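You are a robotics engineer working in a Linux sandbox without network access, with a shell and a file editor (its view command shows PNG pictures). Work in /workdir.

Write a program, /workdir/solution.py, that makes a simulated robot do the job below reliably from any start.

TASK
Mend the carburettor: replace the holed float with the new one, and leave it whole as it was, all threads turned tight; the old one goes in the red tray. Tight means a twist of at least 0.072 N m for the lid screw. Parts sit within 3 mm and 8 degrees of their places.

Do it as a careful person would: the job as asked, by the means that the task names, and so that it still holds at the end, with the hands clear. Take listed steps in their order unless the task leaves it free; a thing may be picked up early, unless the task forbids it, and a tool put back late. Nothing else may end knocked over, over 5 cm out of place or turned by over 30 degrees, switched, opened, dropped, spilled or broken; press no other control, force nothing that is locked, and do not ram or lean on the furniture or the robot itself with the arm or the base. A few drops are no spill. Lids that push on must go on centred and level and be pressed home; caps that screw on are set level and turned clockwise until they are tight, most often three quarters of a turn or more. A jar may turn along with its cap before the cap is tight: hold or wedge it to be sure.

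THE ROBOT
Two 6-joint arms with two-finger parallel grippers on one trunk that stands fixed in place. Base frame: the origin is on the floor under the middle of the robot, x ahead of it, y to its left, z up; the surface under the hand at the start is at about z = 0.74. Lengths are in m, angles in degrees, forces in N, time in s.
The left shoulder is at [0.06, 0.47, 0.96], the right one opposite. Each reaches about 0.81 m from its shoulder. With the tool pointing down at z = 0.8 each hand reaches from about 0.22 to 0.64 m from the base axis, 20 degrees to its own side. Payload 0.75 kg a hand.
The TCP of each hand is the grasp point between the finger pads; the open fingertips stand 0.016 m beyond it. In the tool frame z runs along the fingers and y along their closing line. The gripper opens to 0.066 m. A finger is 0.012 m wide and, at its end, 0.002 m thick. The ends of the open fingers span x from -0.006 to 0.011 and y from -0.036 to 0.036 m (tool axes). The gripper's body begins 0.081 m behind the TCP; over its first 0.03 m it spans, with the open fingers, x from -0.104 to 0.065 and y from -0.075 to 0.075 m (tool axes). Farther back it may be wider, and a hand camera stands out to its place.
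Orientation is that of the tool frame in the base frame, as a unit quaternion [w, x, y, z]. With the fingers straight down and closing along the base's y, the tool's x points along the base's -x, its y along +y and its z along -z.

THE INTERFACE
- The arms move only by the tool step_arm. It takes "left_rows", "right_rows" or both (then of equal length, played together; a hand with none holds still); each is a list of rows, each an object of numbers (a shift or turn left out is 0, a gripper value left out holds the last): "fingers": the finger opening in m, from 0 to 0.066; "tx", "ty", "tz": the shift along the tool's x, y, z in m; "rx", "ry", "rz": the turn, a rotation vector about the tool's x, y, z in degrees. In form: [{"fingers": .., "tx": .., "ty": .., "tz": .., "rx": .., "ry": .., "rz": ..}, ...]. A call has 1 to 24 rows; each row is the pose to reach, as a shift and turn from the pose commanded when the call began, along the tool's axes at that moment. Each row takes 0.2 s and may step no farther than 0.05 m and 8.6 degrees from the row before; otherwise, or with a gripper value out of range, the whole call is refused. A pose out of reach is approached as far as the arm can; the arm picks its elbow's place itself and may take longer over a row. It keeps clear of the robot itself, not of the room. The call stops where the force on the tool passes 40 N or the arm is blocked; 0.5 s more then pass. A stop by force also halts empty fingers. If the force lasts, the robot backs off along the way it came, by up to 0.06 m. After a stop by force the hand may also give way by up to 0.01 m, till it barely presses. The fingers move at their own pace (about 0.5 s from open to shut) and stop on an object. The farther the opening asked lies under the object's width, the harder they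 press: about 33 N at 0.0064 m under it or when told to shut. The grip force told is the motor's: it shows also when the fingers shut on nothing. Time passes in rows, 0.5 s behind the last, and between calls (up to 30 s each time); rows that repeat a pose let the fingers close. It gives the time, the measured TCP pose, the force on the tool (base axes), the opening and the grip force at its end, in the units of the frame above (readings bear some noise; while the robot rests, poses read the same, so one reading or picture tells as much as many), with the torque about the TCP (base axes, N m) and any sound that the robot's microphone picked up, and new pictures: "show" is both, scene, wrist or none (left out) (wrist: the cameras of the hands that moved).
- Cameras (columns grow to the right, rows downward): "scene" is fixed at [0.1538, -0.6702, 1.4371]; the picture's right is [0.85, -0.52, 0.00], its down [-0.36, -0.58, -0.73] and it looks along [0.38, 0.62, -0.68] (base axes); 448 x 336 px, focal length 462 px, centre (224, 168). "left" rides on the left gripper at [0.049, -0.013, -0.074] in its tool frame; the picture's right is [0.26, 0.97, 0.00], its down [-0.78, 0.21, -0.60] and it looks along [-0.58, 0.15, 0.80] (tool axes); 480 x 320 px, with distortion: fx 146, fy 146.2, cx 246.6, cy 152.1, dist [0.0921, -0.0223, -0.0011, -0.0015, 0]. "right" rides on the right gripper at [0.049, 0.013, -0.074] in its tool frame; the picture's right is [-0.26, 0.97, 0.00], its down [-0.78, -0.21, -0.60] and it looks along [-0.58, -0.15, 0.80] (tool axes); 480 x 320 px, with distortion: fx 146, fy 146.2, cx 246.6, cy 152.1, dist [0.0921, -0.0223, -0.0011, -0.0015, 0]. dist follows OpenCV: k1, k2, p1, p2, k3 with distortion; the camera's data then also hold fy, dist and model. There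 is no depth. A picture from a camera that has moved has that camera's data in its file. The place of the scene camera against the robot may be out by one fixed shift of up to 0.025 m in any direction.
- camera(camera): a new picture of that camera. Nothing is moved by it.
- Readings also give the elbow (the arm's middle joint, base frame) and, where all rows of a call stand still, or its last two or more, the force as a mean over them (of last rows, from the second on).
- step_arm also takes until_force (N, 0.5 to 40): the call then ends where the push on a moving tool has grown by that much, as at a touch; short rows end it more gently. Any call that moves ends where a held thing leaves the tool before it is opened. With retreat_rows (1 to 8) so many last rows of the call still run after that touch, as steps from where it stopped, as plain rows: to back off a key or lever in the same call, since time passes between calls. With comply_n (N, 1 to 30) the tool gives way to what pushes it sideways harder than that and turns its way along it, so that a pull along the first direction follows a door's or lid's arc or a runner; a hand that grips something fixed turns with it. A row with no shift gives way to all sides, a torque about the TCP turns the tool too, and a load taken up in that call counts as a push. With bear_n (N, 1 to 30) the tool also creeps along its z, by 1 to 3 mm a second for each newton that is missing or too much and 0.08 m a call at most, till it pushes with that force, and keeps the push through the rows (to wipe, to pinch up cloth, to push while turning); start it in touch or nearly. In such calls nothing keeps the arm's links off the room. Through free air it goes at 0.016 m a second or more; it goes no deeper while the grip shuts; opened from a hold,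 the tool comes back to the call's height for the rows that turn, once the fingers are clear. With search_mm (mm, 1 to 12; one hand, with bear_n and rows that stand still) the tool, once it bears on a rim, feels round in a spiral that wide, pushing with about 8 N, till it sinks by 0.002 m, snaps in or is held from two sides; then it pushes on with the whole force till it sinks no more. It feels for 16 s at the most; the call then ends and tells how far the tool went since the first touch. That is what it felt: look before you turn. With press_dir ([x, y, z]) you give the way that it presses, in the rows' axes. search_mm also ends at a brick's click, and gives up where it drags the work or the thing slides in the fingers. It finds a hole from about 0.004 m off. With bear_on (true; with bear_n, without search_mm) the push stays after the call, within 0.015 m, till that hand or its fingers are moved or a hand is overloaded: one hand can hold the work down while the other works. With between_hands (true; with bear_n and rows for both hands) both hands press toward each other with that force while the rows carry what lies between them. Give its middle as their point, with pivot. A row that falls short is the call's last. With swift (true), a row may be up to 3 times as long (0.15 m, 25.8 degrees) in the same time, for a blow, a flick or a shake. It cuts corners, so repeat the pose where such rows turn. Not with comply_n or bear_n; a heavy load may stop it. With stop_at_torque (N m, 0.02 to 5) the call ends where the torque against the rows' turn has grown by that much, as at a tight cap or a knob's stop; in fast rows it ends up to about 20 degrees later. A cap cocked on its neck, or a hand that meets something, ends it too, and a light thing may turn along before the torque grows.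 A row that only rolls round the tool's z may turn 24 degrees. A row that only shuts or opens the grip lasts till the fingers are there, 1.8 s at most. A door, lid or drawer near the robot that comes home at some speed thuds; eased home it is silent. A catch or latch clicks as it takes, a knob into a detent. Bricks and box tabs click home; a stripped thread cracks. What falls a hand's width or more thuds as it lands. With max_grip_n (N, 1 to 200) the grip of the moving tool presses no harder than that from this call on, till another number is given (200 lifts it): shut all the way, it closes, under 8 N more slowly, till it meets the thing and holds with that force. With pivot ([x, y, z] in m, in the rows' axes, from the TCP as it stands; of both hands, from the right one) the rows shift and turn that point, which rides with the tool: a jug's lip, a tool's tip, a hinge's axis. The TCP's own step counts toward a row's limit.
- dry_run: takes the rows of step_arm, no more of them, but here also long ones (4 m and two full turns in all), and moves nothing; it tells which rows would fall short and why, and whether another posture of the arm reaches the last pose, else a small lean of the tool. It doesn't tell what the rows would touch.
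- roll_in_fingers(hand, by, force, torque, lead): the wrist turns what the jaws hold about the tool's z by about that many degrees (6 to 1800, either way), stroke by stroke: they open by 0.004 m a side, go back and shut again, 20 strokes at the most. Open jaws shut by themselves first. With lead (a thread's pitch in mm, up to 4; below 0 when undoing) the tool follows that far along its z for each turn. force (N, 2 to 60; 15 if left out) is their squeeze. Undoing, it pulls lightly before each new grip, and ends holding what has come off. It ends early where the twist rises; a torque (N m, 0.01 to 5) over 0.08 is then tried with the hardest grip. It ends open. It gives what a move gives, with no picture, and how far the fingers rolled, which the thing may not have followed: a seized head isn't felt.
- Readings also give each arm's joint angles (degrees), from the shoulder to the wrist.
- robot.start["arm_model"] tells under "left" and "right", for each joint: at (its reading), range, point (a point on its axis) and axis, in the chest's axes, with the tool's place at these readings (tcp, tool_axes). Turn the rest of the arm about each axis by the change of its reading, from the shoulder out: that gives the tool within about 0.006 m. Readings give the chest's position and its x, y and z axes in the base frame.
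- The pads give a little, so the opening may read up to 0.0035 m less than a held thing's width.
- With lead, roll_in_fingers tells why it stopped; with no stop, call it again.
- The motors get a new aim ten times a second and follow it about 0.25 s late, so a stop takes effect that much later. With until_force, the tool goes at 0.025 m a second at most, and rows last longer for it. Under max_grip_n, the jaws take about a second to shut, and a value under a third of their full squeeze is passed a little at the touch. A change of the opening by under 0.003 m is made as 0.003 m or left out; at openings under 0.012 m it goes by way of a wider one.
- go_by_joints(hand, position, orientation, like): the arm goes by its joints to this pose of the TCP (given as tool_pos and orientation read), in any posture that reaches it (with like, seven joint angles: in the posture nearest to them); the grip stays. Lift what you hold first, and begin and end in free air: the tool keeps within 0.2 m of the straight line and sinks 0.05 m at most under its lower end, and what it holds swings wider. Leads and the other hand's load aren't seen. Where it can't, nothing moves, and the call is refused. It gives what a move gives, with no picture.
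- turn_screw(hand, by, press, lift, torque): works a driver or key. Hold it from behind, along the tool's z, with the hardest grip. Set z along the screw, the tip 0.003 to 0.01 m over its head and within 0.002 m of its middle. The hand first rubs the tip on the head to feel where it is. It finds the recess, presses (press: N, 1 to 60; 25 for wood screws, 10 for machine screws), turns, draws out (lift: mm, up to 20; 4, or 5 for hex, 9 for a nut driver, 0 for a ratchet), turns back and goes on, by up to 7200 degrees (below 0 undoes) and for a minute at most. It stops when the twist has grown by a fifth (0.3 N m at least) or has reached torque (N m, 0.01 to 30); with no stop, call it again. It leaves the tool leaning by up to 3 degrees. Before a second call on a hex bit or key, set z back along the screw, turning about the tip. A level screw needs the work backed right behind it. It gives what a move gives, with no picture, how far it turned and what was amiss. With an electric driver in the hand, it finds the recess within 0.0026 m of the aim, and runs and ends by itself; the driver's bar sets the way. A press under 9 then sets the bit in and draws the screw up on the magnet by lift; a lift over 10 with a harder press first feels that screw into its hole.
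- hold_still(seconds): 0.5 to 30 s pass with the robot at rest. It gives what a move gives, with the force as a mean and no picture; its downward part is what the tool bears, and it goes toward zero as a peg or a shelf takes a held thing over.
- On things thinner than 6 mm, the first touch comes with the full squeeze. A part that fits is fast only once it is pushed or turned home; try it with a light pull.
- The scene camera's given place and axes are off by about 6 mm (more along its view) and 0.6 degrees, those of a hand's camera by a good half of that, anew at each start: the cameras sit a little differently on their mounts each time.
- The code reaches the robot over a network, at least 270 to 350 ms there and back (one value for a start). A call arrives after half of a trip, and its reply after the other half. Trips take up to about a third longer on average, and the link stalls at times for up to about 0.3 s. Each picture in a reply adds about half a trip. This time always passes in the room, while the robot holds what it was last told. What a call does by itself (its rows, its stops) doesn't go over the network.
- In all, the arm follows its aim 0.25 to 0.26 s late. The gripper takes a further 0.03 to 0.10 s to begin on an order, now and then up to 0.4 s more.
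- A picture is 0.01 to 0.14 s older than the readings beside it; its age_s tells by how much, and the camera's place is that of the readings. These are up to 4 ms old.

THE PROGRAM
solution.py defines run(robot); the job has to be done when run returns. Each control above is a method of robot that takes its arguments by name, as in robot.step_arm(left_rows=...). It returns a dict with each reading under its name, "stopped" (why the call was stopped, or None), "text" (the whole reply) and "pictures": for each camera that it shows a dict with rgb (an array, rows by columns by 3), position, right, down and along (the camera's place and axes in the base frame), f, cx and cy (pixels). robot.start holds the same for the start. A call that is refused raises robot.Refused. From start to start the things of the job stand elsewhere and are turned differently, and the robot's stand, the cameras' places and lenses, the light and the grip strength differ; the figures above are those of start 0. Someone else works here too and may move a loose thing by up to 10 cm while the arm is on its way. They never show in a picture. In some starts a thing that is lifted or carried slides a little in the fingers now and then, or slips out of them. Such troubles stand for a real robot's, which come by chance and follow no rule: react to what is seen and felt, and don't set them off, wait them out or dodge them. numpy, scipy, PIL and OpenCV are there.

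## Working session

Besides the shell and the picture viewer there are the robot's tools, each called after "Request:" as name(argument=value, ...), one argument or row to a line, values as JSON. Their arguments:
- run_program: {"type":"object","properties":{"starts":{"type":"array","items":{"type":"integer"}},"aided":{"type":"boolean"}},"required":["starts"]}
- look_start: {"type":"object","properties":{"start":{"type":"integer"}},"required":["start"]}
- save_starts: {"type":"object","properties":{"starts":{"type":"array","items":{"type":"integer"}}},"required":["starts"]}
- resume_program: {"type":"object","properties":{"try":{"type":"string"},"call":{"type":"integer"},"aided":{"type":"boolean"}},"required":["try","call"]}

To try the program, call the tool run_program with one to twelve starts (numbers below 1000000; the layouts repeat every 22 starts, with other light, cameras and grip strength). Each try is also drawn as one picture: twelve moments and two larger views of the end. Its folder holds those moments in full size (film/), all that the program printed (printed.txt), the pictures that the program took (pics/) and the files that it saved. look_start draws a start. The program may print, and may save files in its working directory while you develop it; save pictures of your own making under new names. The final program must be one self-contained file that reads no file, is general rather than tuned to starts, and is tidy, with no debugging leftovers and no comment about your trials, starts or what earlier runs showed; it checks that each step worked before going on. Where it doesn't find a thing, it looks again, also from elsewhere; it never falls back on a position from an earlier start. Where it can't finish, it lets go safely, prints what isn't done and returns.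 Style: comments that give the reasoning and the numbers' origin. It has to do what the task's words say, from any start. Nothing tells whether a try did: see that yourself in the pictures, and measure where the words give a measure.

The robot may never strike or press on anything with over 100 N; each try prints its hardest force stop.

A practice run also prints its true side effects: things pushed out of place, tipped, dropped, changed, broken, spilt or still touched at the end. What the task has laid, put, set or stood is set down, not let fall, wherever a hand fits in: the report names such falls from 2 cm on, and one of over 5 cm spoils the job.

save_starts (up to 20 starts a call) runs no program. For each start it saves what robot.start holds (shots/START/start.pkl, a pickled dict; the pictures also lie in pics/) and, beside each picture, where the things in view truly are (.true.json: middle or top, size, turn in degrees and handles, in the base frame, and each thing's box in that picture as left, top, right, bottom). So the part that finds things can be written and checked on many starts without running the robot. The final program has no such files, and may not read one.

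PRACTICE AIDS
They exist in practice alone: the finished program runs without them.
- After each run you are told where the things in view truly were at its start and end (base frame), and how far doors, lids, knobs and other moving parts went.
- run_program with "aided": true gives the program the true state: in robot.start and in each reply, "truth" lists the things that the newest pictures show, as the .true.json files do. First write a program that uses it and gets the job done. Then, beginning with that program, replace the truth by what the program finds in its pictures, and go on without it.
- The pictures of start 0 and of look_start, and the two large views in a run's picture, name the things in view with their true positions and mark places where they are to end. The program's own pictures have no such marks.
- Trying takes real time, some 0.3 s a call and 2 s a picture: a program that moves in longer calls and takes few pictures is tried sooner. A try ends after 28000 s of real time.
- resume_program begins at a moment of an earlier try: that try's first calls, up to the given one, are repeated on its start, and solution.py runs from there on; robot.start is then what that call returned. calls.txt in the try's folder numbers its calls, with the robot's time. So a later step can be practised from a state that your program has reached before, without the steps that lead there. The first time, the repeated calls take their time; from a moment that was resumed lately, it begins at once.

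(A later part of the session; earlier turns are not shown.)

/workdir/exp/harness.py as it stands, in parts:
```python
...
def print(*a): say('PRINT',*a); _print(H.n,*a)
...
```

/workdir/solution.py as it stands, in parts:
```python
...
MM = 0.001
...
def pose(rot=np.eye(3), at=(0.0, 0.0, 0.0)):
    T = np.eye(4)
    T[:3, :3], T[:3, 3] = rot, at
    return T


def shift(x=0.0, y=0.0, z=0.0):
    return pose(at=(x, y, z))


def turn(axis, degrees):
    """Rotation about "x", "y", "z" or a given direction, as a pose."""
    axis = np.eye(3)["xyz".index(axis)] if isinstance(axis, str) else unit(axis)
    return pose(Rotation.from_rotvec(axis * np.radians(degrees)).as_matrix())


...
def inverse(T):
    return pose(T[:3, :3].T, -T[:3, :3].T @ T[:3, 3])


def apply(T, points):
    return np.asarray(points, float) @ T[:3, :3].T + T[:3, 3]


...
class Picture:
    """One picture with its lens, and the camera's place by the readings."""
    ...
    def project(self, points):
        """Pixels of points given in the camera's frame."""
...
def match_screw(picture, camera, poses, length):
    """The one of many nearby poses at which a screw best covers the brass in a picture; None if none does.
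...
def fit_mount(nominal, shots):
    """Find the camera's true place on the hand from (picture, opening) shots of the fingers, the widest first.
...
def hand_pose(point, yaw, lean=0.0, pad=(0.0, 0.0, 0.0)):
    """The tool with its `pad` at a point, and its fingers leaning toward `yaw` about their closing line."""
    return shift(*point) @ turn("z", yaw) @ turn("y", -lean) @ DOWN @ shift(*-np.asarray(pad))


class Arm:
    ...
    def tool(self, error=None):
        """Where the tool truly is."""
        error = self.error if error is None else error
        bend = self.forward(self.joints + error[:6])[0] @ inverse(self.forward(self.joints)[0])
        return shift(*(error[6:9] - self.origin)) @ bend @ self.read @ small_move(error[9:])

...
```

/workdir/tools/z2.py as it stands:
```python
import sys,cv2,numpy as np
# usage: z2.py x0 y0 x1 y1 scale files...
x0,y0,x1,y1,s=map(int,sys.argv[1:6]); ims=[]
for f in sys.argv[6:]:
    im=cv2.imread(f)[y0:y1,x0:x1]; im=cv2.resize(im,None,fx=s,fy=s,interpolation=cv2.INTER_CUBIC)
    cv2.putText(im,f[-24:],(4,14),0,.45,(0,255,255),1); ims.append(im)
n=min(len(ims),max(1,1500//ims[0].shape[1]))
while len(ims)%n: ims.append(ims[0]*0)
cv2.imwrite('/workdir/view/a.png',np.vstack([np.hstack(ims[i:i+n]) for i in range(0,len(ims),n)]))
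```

View /workdir/view/b.png

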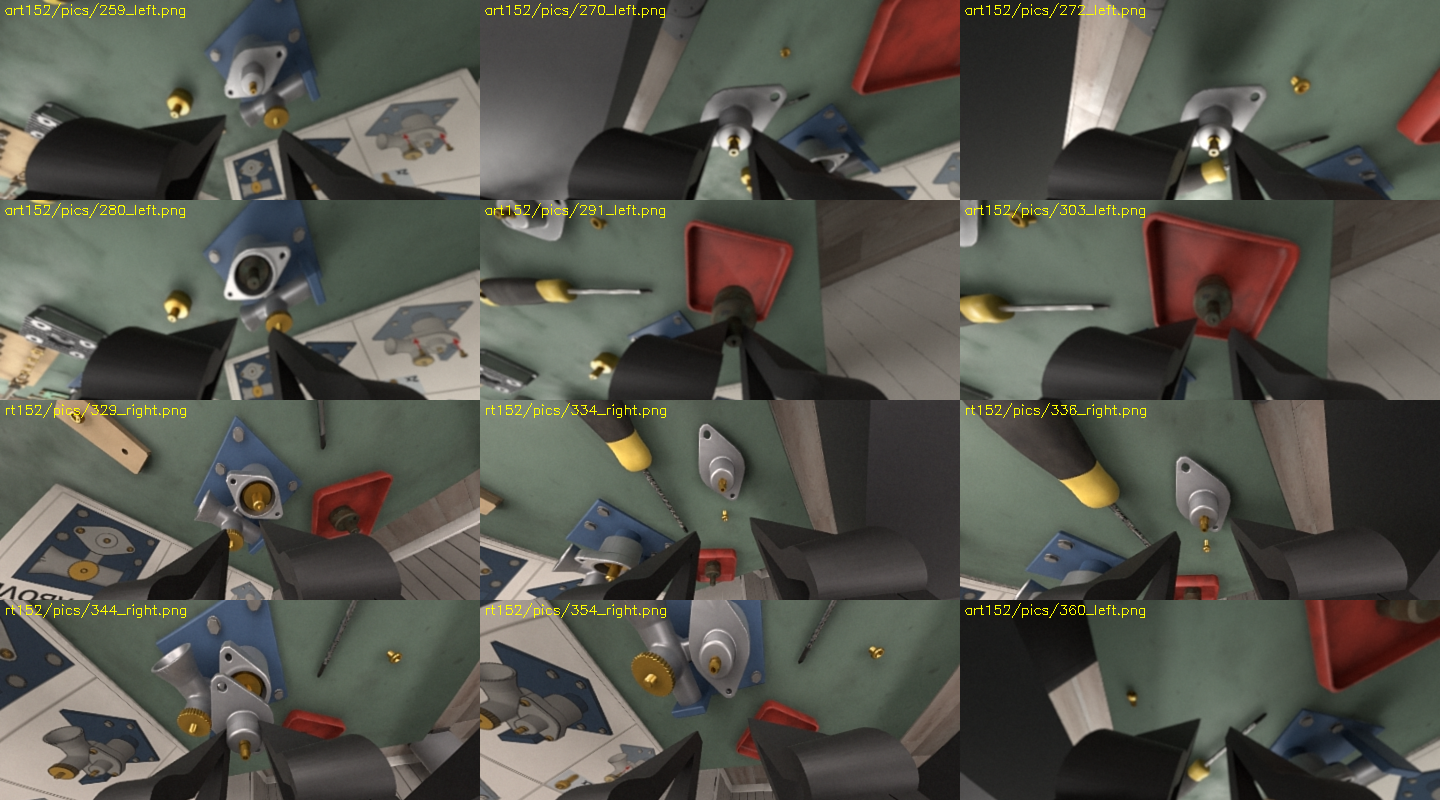

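View /workdir/view/a.png

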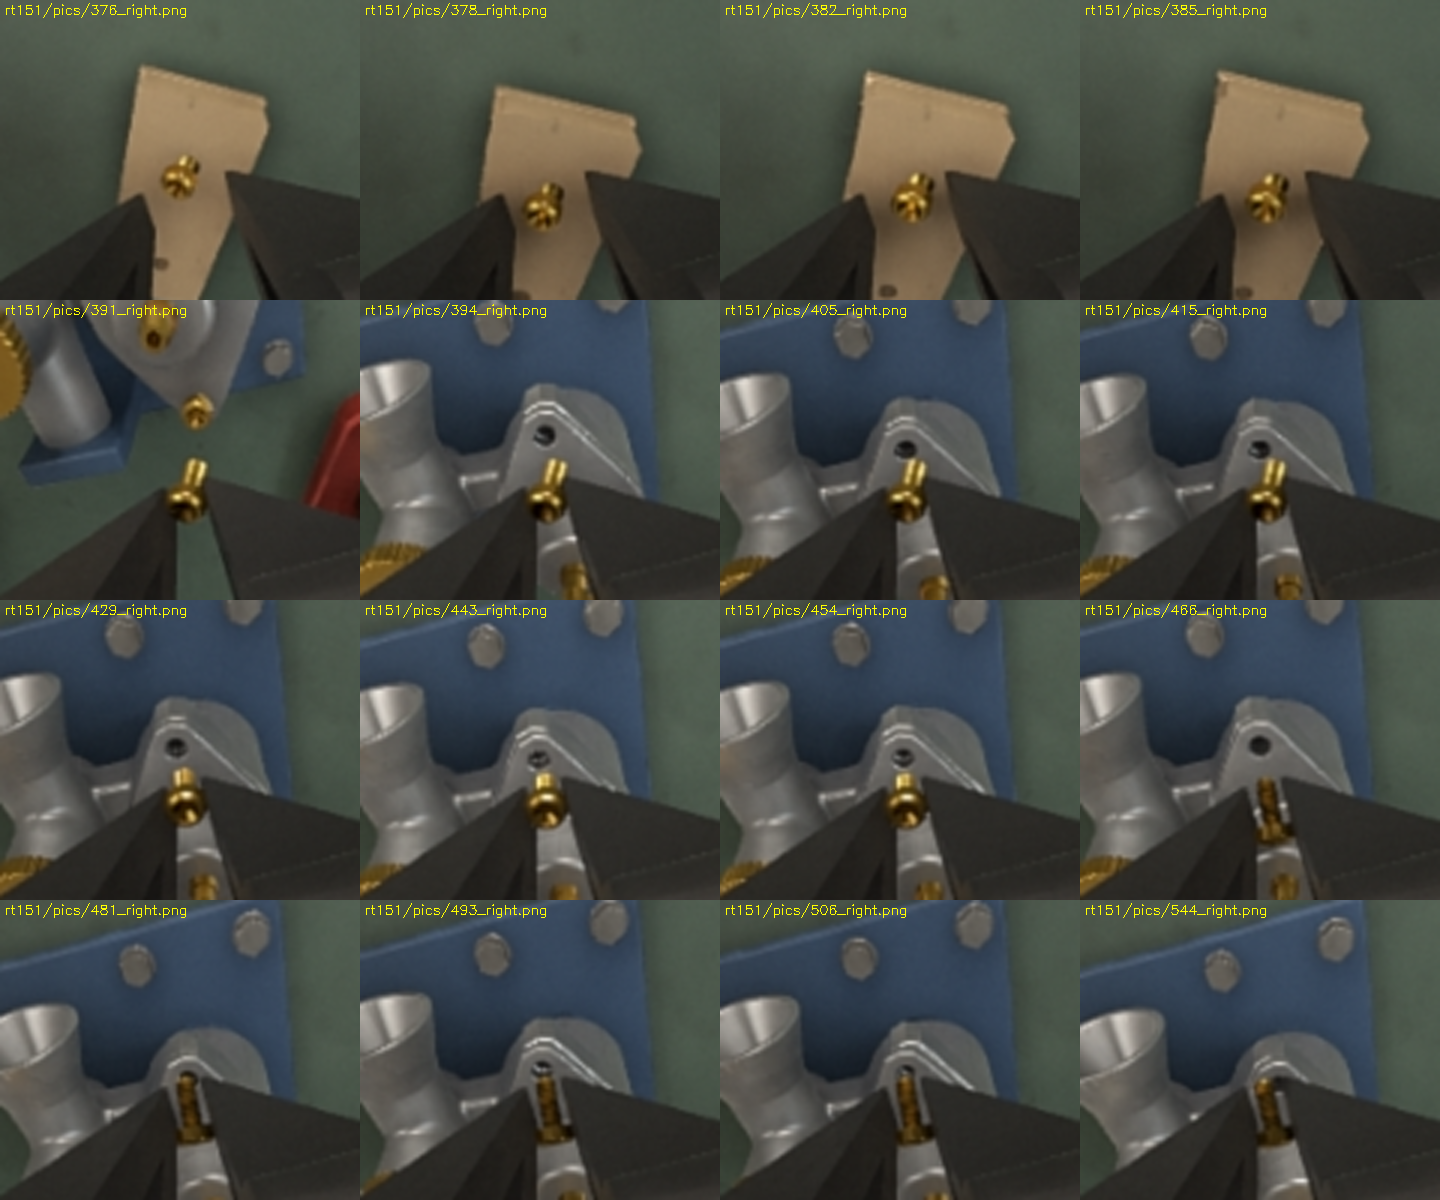

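```bash
cd /workdir; grep -n "def match_screw" -A32 src/*.py | cut -d- -f3-; grep -n "SCREW\b\|SHANK\|BLOCK_" src/c_models.py; grep -n "class Picture" -A32 src/b_vision.py; grep -n "def fit_mount" -A34 src/*.py | cut -d- -f3-; grep -n "def brass_specks" -A16 src/*.py | cut -d- -f3-; cat runs/103_start151/pics/394_right.json; for d in runs/101_* runs/103_*; do echo -n "$d $(ls $d/pics | grep -c left.png) | "; done
```

```text
src/c_models.py:74:def match_screw(picture, camera, poses, length):
    """The one of many nearby poses at which a screw best covers the brass in a picture; None if none does.

    A screw is some 12 pixels wide and full of highlights, so its patch says more than its edges do.
    The head shows as a disc, and the `length` of shank that is in sight as a bar with round ends.
    """
    seen = inverse(camera) @ np.array(poses)
    heads, tips = (picture.project(seen[:, :3, 3] + seen[:, :3, 2] * z) for z in (1.7 * MM, -length))
    steps = np.arange(-18, 18.01, 0.6)
    window = heads.mean(0) + np.stack(np.meshgrid(steps, steps), -1)
    # Dark brass shows best in its hue; highlights are pale in hue, but still far more green than blue.
    hue = -picture.sample(window, chroma(cv2.GaussianBlur(picture.rgb, (0, 0), 0.6)))[..., 1]
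    yellow = hue + picture.sample(window) @ (0, 1, -1) / 60
    ground, peak = np.percentile(yellow, (75, 99))  # a screw fills about a tenth of the window
    brass = 5 * (yellow - ground) / max(peak - ground, 0.6) - 2
    scale = picture.focal[0] * MM / seen[:, 2, 3].mean()
    offsets, bars = window.reshape(-1, 2) - heads[:, None], (tips - heads)[:, None]
    shares = np.clip((offsets * bars).sum(2) / np.maximum((bars ** 2).sum(2), 1e-6), 0, 1)
    inside = np.maximum(HEAD_RADIUS * scale - np.linalg.norm(offsets, axis=2),
                        SHANK_RADIUS * scale - np.linalg.norm(offsets - shares[..., None] * bars, axis=2))
    scores = np.clip(inside + 0.5, 0, 1) @ np.clip(brass, -1, 1).ravel()
    return poses[np.argmax(scores)] if scores.max() > 0 else None


def moved(solids, T):
    return [Solid(apply(T, s.points) / MM, s.colour, s.outline) for s in solids]


# A finger in the tool's frame, with its pad in the plane y = 0.
FINGERTIPS = MM * np.array([3, 0, 14])  # the middle of their last 4 mm
FINGER_EDGES = MM * np.array([
    [(9.1, 3.2, 13.1), (14.1, 13.0, -11.0)],    # along its back
    [(6.5, 0.2, 16.0), (0.9, 0.1, 15.8)],       # across its tip
52:SHANK = 10.0
53:SHANK_RADIUS = 2.0
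55:SCREW = [Solid(np.vstack([drum(HEAD_RADIUS, 0, 2.8, sides=24), ring(3, 4.9, sides=24)]), "brass"),
56:         Solid(drum(SHANK_RADIUS, -SHANK, 0, sides=16), "brass")]
67:BLOCK_TOP = 12.0
68:BLOCK = [Solid(np.vstack([box((-35, 35), (-13.5, 13.5), (0, BLOCK_TOP)),
69:                          box((-32.5, 32.5), (-16, 16), (0, BLOCK_TOP))]), "wood")]
70:BLOCK_HOLE = 18.0  # its two holes lie this far from its middle
71:BLOCK_LIFT = 2.2   # a screw's head stands this far over it
93:                        SHANK_RADIUS * scale - np.linalg.norm(offsets - shares[..., None] * bars, axis=2))
18:class Picture:
19-    """One picture with its lens, and the camera's place by the readings."""
20-
21-    def __init__(self, data):
22-        self.rgb = np.asarray(data["rgb"], np.float32)
23-        self.focal = np.array([data["f"], data.get("fy", data["f"])], float)
24-        self.centre = np.array([data["cx"], data["cy"]], float)
25-        self.dist = np.array(data.get("dist", np.zeros(5)), float)
26-        self.size = np.array(self.rgb.shape[1::-1])
27-        u, _, vt = np.linalg.svd(np.stack([data["right"], data["down"], data["along"]], 1))
28-        self.read = pose(u @ vt, data["position"])
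29-
30-    def project(self, points):
31-        """Pixels of points given in the camera's frame."""
32-        depth = np.maximum(points[..., 2], 1e-4)
33-        x, y = points[..., 0] / depth, points[..., 1] / depth
34-        k1, k2, p1, p2, k3 = self.dist
35-        r2 = np.minimum(x * x + y * y, 4.0)  # the lens formula folds back beyond
36-        gain = 1 + r2 * (k1 + r2 * (k2 + r2 * k3))
37-        bent = [x * gain + 2 * p1 * x * y + p2 * (r2 + 2 * x * x),
38-                y * gain + 2 * p2 * x * y + p1 * (r2 + 2 * y * y)]
39-        return np.stack(bent, -1) * self.focal + self.centre
40-
41-    def rays(self, pixels):
42-        """Directions (with z = 1) of pixels in the camera's frame."""
43-        pixels = np.asarray(pixels, float)
44-        rays = np.concatenate([(pixels - self.centre) / self.focal, np.ones(pixels.shape[:-1] + (1,))], -1)
45-        for _ in range(8):
46-            rays[..., :2] += 0.9 * (pixels - self.project(rays)) / self.focal
47-        return rays
48-
49-    def shows(self, pixels, margin=3):
50-        return np.all((pixels > margin) & (pixels < self.size - 1 - margin), -1)
src/c_models.py:130:def fit_mount(nominal, shots):
    """Find the camera's true place on the hand from (picture, opening) shots of the fingers, the widest first.

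    Returns the mount and the share of the fingers' outline that was matched.
    """
    def mount_of(values):
        return shift(*values[3:]) @ nominal @ small_move(np.r_[values[:3], 0, 0, 0])

    def difference(a, b):
        """The fingers are grey and may be as bright as the bench, so hue counts more than brightness."""
        step = a - b
        return np.linalg.norm(step - 0.7 * step.mean(-1, keepdims=True), axis=-1)

    # A mount is off by up to about 10 mm, too far to match edges at once: try a grid first.
    steps = np.arange(-12, 12.1, 1.5) * MM
    grid = np.stack(np.meshgrid(steps, steps, steps), -1).reshape(-1, 3)
    score = -(grid ** 2).sum(1) / (12 * MM) ** 2
    for picture, opening in shots:
        points, normals = finger_outline(picture, nominal, opening)
        pixels = picture.project(apply(inverse(nominal), points[None] - grid[:, None]))
        inner, outer = (picture.sample(pixels + k * normals) for k in (-2, 2))
        # Beside a finger lies the same background as in the widest shot; beside one of its facets it doesn't.
        changed = difference(outer, shots[0][0].sample(pixels + 2 * normals))
        score += (np.minimum(difference(inner, outer), 15) - np.minimum(changed, 15)).sum(1) / 15
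    values = np.r_[0, 0, 0, grid[np.argmax(score)]]

    prior = np.diag(1 / np.array([np.radians(0.3)] * 3 + [4 * MM] * 3) ** 2)
    for reach in (3, 2, 1.5, 1.5):
        matches = []
        for picture, opening in shots:
            points, normals = finger_outline(picture, mount_of(values), opening)
            pixels = picture.project(apply(inverse(mount_of(values)), points))
            offsets = np.arange(-reach - 1.5, reach + 1.51, 0.5)
            colours = picture.profiles(pixels, normals, offsets)
            rise = difference(colours[:, 4:], colours[:, :-4])
src/b_vision.py:291:def brass_specks(picture, ground):
    """Pixels of the small spots that are most plainly yellower than what is round them, on or beside `ground`."""
    yellow = chroma(cv2.GaussianBlur(picture.rgb, (0, 0), 0.7)) @ np.float32([1, -1])
    yellow = np.maximum(yellow, np.median(yellow))  # or else grey would count as yellow against blue
    speck = cv2.GaussianBlur(yellow, (0, 0), 1.5) - cv2.GaussianBlur(yellow, (0, 0), 5)
    peaks = (speck == cv2.dilate(speck, np.ones((9, 9)))) & (cv2.blur(np.float32(ground), (31, 31)) > 0.1)
    pixels = np.argwhere(peaks & (speck > 0.06))
    return pixels[np.argsort(-speck[tuple(pixels.T)])[:25], ::-1]


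def shape_score(picture, mask, solids, T):
    """How well solids at a pose in the camera's frame lie on a mask, with little of it round them."""
    hulls = [cv2.convexHull(np.int32(picture.project(apply(T, solid.points)).round())) for solid in solids]
    zones = np.zeros(mask.shape, np.uint8)
    cv2.polylines(zones, hulls, True, 1, thickness=7)
    for hull in hulls:
        cv2.fillConvexPoly(zones, hull, 2)
{"position": [0.4158, -0.075, 0.9129], "right": [-0.9556, 0.2929, -0.0324], "down": [0.1882, 0.6912, 0.6977], "along": [0.2268, 0.6607, -0.7156], "f": 146.0, "cx": 246.6, "cy": 152.1, "fy": 146.2, "dist": [0.0921, -0.0223, -0.0011, -0.0015, 0], "model": "radial", "age_s": 0.044}runs/101_start138 14 | runs/101_start139 12 | runs/101_start140 1 | runs/101_start141 1 | runs/101_start142 13 | runs/101_start143 1 | runs/101_start144 12 | runs/101_start145 1 | runs/101_start146 12 | runs/101_start147 1 | runs/101_start20 36 | runs/101_start21 1 | runs/103_start148 14 | runs/103_start149 12 | runs/103_start150 1 | runs/103_start151 40 | runs/103_start152 35 | runs/103_start153 1 | runs/103_start154 1 | runs/103_start155 13 | runs/103_start156 68 | runs/103_start157 13 | runs/103_start158 1 | runs/103_start159 1 | 
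```

```bash
cd /workdir; cat > tools/t40.py <<'EOF'
import sys,glob,json,cv2,numpy as np,pickle,os
sys.path.insert(0,'/workdir')
from solution import *
def load(f):
    d=json.load(open(f[:-3]+'json')); d['rgb']=cv2.imread(f)[...,::-1]; return Picture(d)
def nominal(hand):
    s=1 if hand=='left' else -1
    u,_,vt=np.linalg.svd(np.stack([[.26*s,.97,0],[-.78,.21*s,-.6],[-.58,.15*s,.8]],1)); return pose(u@vt,[.049,-.013*s,-.074])
out=[]
runs=sorted(glob.glob('runs/101_*')+glob.glob('runs/103_*'))[int(sys.argv[1])::2]
for d in runs:
    for hand in ('right','left'):
        fs=sorted(glob.glob(d+f'/pics/*{hand}.png'),key=lambda f:int(f.split('/')[-1].split('_')[0]))
        if len(fs)<30: continue
        ms=fit_mount(nominal(hand),[(load(f),o) for f,o in zip(fs[1:4],(.0659,.042,.02))]); mount=ms[0]
        js=[json.load(open(f[:-3]+'json')) for f in fs]
        for k in range(20,len(fs)):
            z0,z1=js[k-1]['position'][2],js[k]['position'][2]
            n0,n1=[int(f.split('/')[-1].split('_')[0]) for f in fs[k-1:k+1]]
            if n1-n0 in(3,4) and z1>.885 and .01<z0-z1<.07:
                hs=[inverse(hand_pose((0,0,.0015),0,8,(.004+x,0,.014))) for x in MM*np.arange(-2,2.1,1)]
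                if all(match_screw(load(f),mount,hs,.01) is not None for f in fs[k-1:k+1]): out.append((fs[k],fs[k-1],mount,ms[1]))
pickle.dump(out,open(f'/tmp/t40_{sys.argv[1]}.pkl','wb')); print(len(out))
EOF
time (./py tools/t40.py 0 & ./py tools/t40.py 1; wait)
cat > tools/t41.py <<'EOF'
import sys,glob,json,cv2,numpy as np,pickle,time
sys.path.insert(0,'/workdir')
from solution import *
def load(f):
    d=json.load(open(f[:-3]+'json')); d['rgb']=cv2.imread(f)[...,::-1]; return Picture(d)
L=sorted(pickle.load(open('/tmp/t40_0.pkl','rb'))+pickle.load(open('/tmp/t40_1.pkl','rb')),key=lambda a:a[0]); ims=[]
for f,f0,mount,m in L:
    res=[]
    for g in (f0,f):
        p=load(g); tool=load(f).read@inverse(mount)
        lean=np.degrees(np.arcsin(-tool[2,0]))-2.5
        h=inverse(hand_pose((0,0,.0015),0,max(lean,0),(.004,0,.014)))
        h=match_screw(p,mount,[shift(x=x)@h for x in MM*np.arange(-4,4.1,.2)],.01)
        ab=shift(*apply(h,(0,0,.0015)))
        C=[(y,a) for y in np.arange(-1.2,1.3,.3) for a in range(-24,25,3)]
        hs=[shift(y=y*MM)@ab@turn('x',a)@inverse(ab)@h for y,a in C]
        b=match_screw(p,mount,hs,.01); i=[k for k,x in enumerate(hs) if x is b][0]; res.append(C[i])
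    im=cv2.resize(cv2.imread(f)[100:140,228:266],None,fx=4,fy=4,interpolation=cv2.INTER_CUBIC)
    for T,c in((h,(0,0,255)),(b,(0,255,0))):
        for z in(.0017,-.01):
            q=p.project(apply(inverse(mount)@T,(0,0,z))); cv2.circle(im,tuple(((q-(228,100)+.5)*4).astype(int).tolist()),2,c,-1)
    t=f.split('start')[1].replace('/pics/',' ')[:9]
    cv2.putText(im,t,(2,11),0,.4,(0,255,255),1); cv2.putText(im,'%d %d y%.1f L%d'%(res[0][1],res[1][1],res[1][0],lean),(2,155),0,.42,(255,255,255),1); ims.append(im)
while len(ims)%10: ims.append(ims[0]*0)
cv2.imwrite('view/a.png',np.vstack([np.hstack(ims[i:i+10]) for i in range(0,len(ims),10)]))
EOF
time ./py tools/t41.py
```

```text
22
39
real	0m5.133s
user	0m7.933s
sys	0m0.543s

real	0m9.754s
user	0m17.998s
sys	0m1.103s
```

View /workdir/view/a.png

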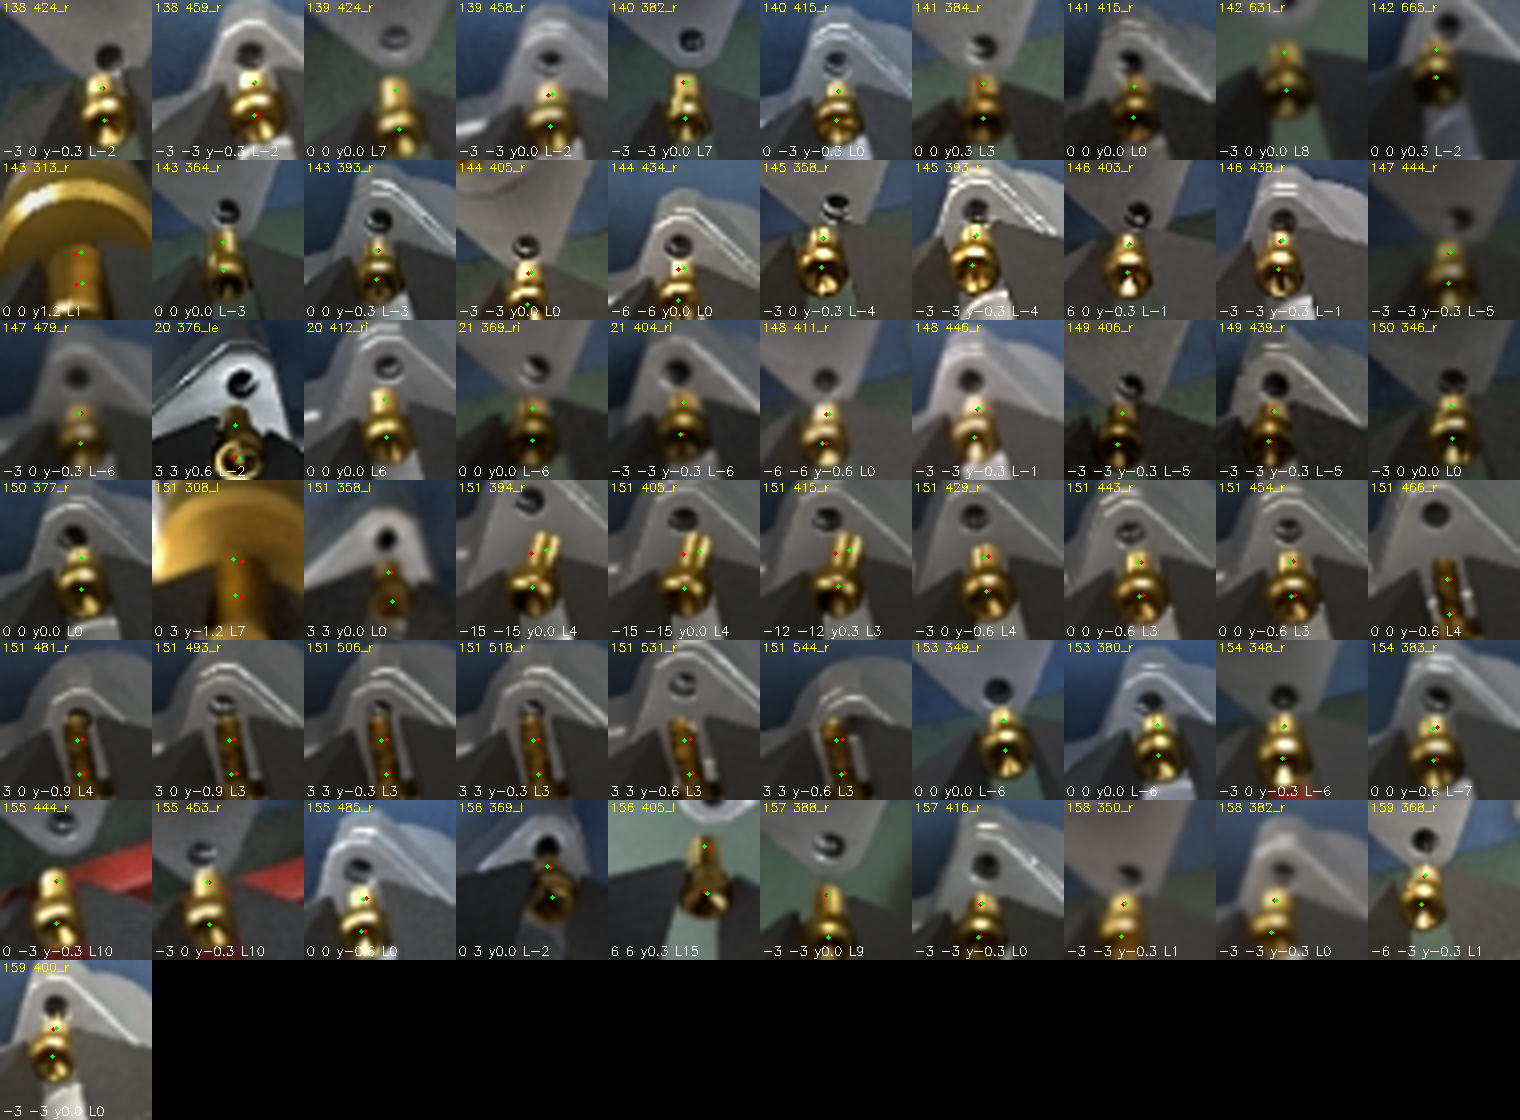

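```bash
cd /workdir; P=runs/103_start151/pics; Q=runs/101_start20/pics; R=runs/103_start150/pics; ls $Q | grep right.png | tr '\n' ' '; ls $R | grep right.png | tr '\n' ' '; A=$(ls $Q/*right.png | sed -n '17,18p'); B=$(ls $Q/*right.png | awk -F/ '{split($4,a,"_"); if (a[1]>390 && a[1]<408) print}' | head -4);  C=$(ls $R/*right.png | awk -F/ '{split($4,a,"_"); if (a[1]>358 && a[1]<374) print}' | tail -4); D=$(ls $R/*right.png | sed -n '17,18p'); ./py tools/z2.py 215 75 277 145 4 $P/126_right.png $P/130_right.png $P/374_right.png $P/376_right.png $P/378_right.png $P/385_right.png $A $B $D $C; sed -n '108,122p' runs/103_start151/calls.txt
```

```text
000_right.png 005_right.png 007_right.png 010_right.png 011_right.png 013_right.png 018_right.png 022_right.png 024_right.png 027_right.png 029_right.png 033_right.png 035_right.png 041_right.png 046_right.png 051_right.png 093_right.png 129_right.png 132_right.png 307_right.png 309_right.png 318_right.png 320_right.png 328_right.png 333_right.png 335_right.png 343_right.png 345_right.png 353_right.png 392_right.png 394_right.png 396_right.png 399_right.png 402_right.png 409_right.png 412_right.png 422_right.png 426_right.png 470_right.png 494_right.png 614_right.png 000_right.png 005_right.png 007_right.png 010_right.png 011_right.png 013_right.png 016_right.png 020_right.png 022_right.png 025_right.png 027_right.png 030_right.png 037_right.png 042_right.png 047_right.png 052_right.png 092_right.png 125_right.png 129_right.png 138_right.png 140_right.png 145_right.png 149_right.png 153_right.png 187_right.png 224_right.png 227_right.png 235_right.png 237_right.png 246_right.png 248_right.png 257_right.png 259_right.png 267_right.png 269_right.png 275_right.png 279_right.png 281_right.png 290_right.png 292_right.png 300_right.png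 305_right.png 307_right.png 315_right.png 317_right.png 325_right.png 329_right.png 331_right.png 333_right.png 336_right.png 343_right.png 346_right.png 356_right.png 360_right.png 363_right.png 365_right.png 368_right.png 374_right.png 377_right.png 388_right.png 392_right.png 436_right.png 493_right.png 552_right.png 556_right.png 558_right.png 602_right.png 705_right.png 108 239.5 s step_arm
109 244.3 s step_arm
110 245.6 s step_arm
111 245.9 s camera
112 247.6 s step_arm
113 247.9 s camera
114 249.5 s step_arm
115 249.9 s camera
116 250.6 s camera
117 254.1 s step_arm
118 254.4 s camera
119 257.9 s step_arm
120 259.6 s step_arm
121 260.0 s camera
122 262.1 s step_arm
```

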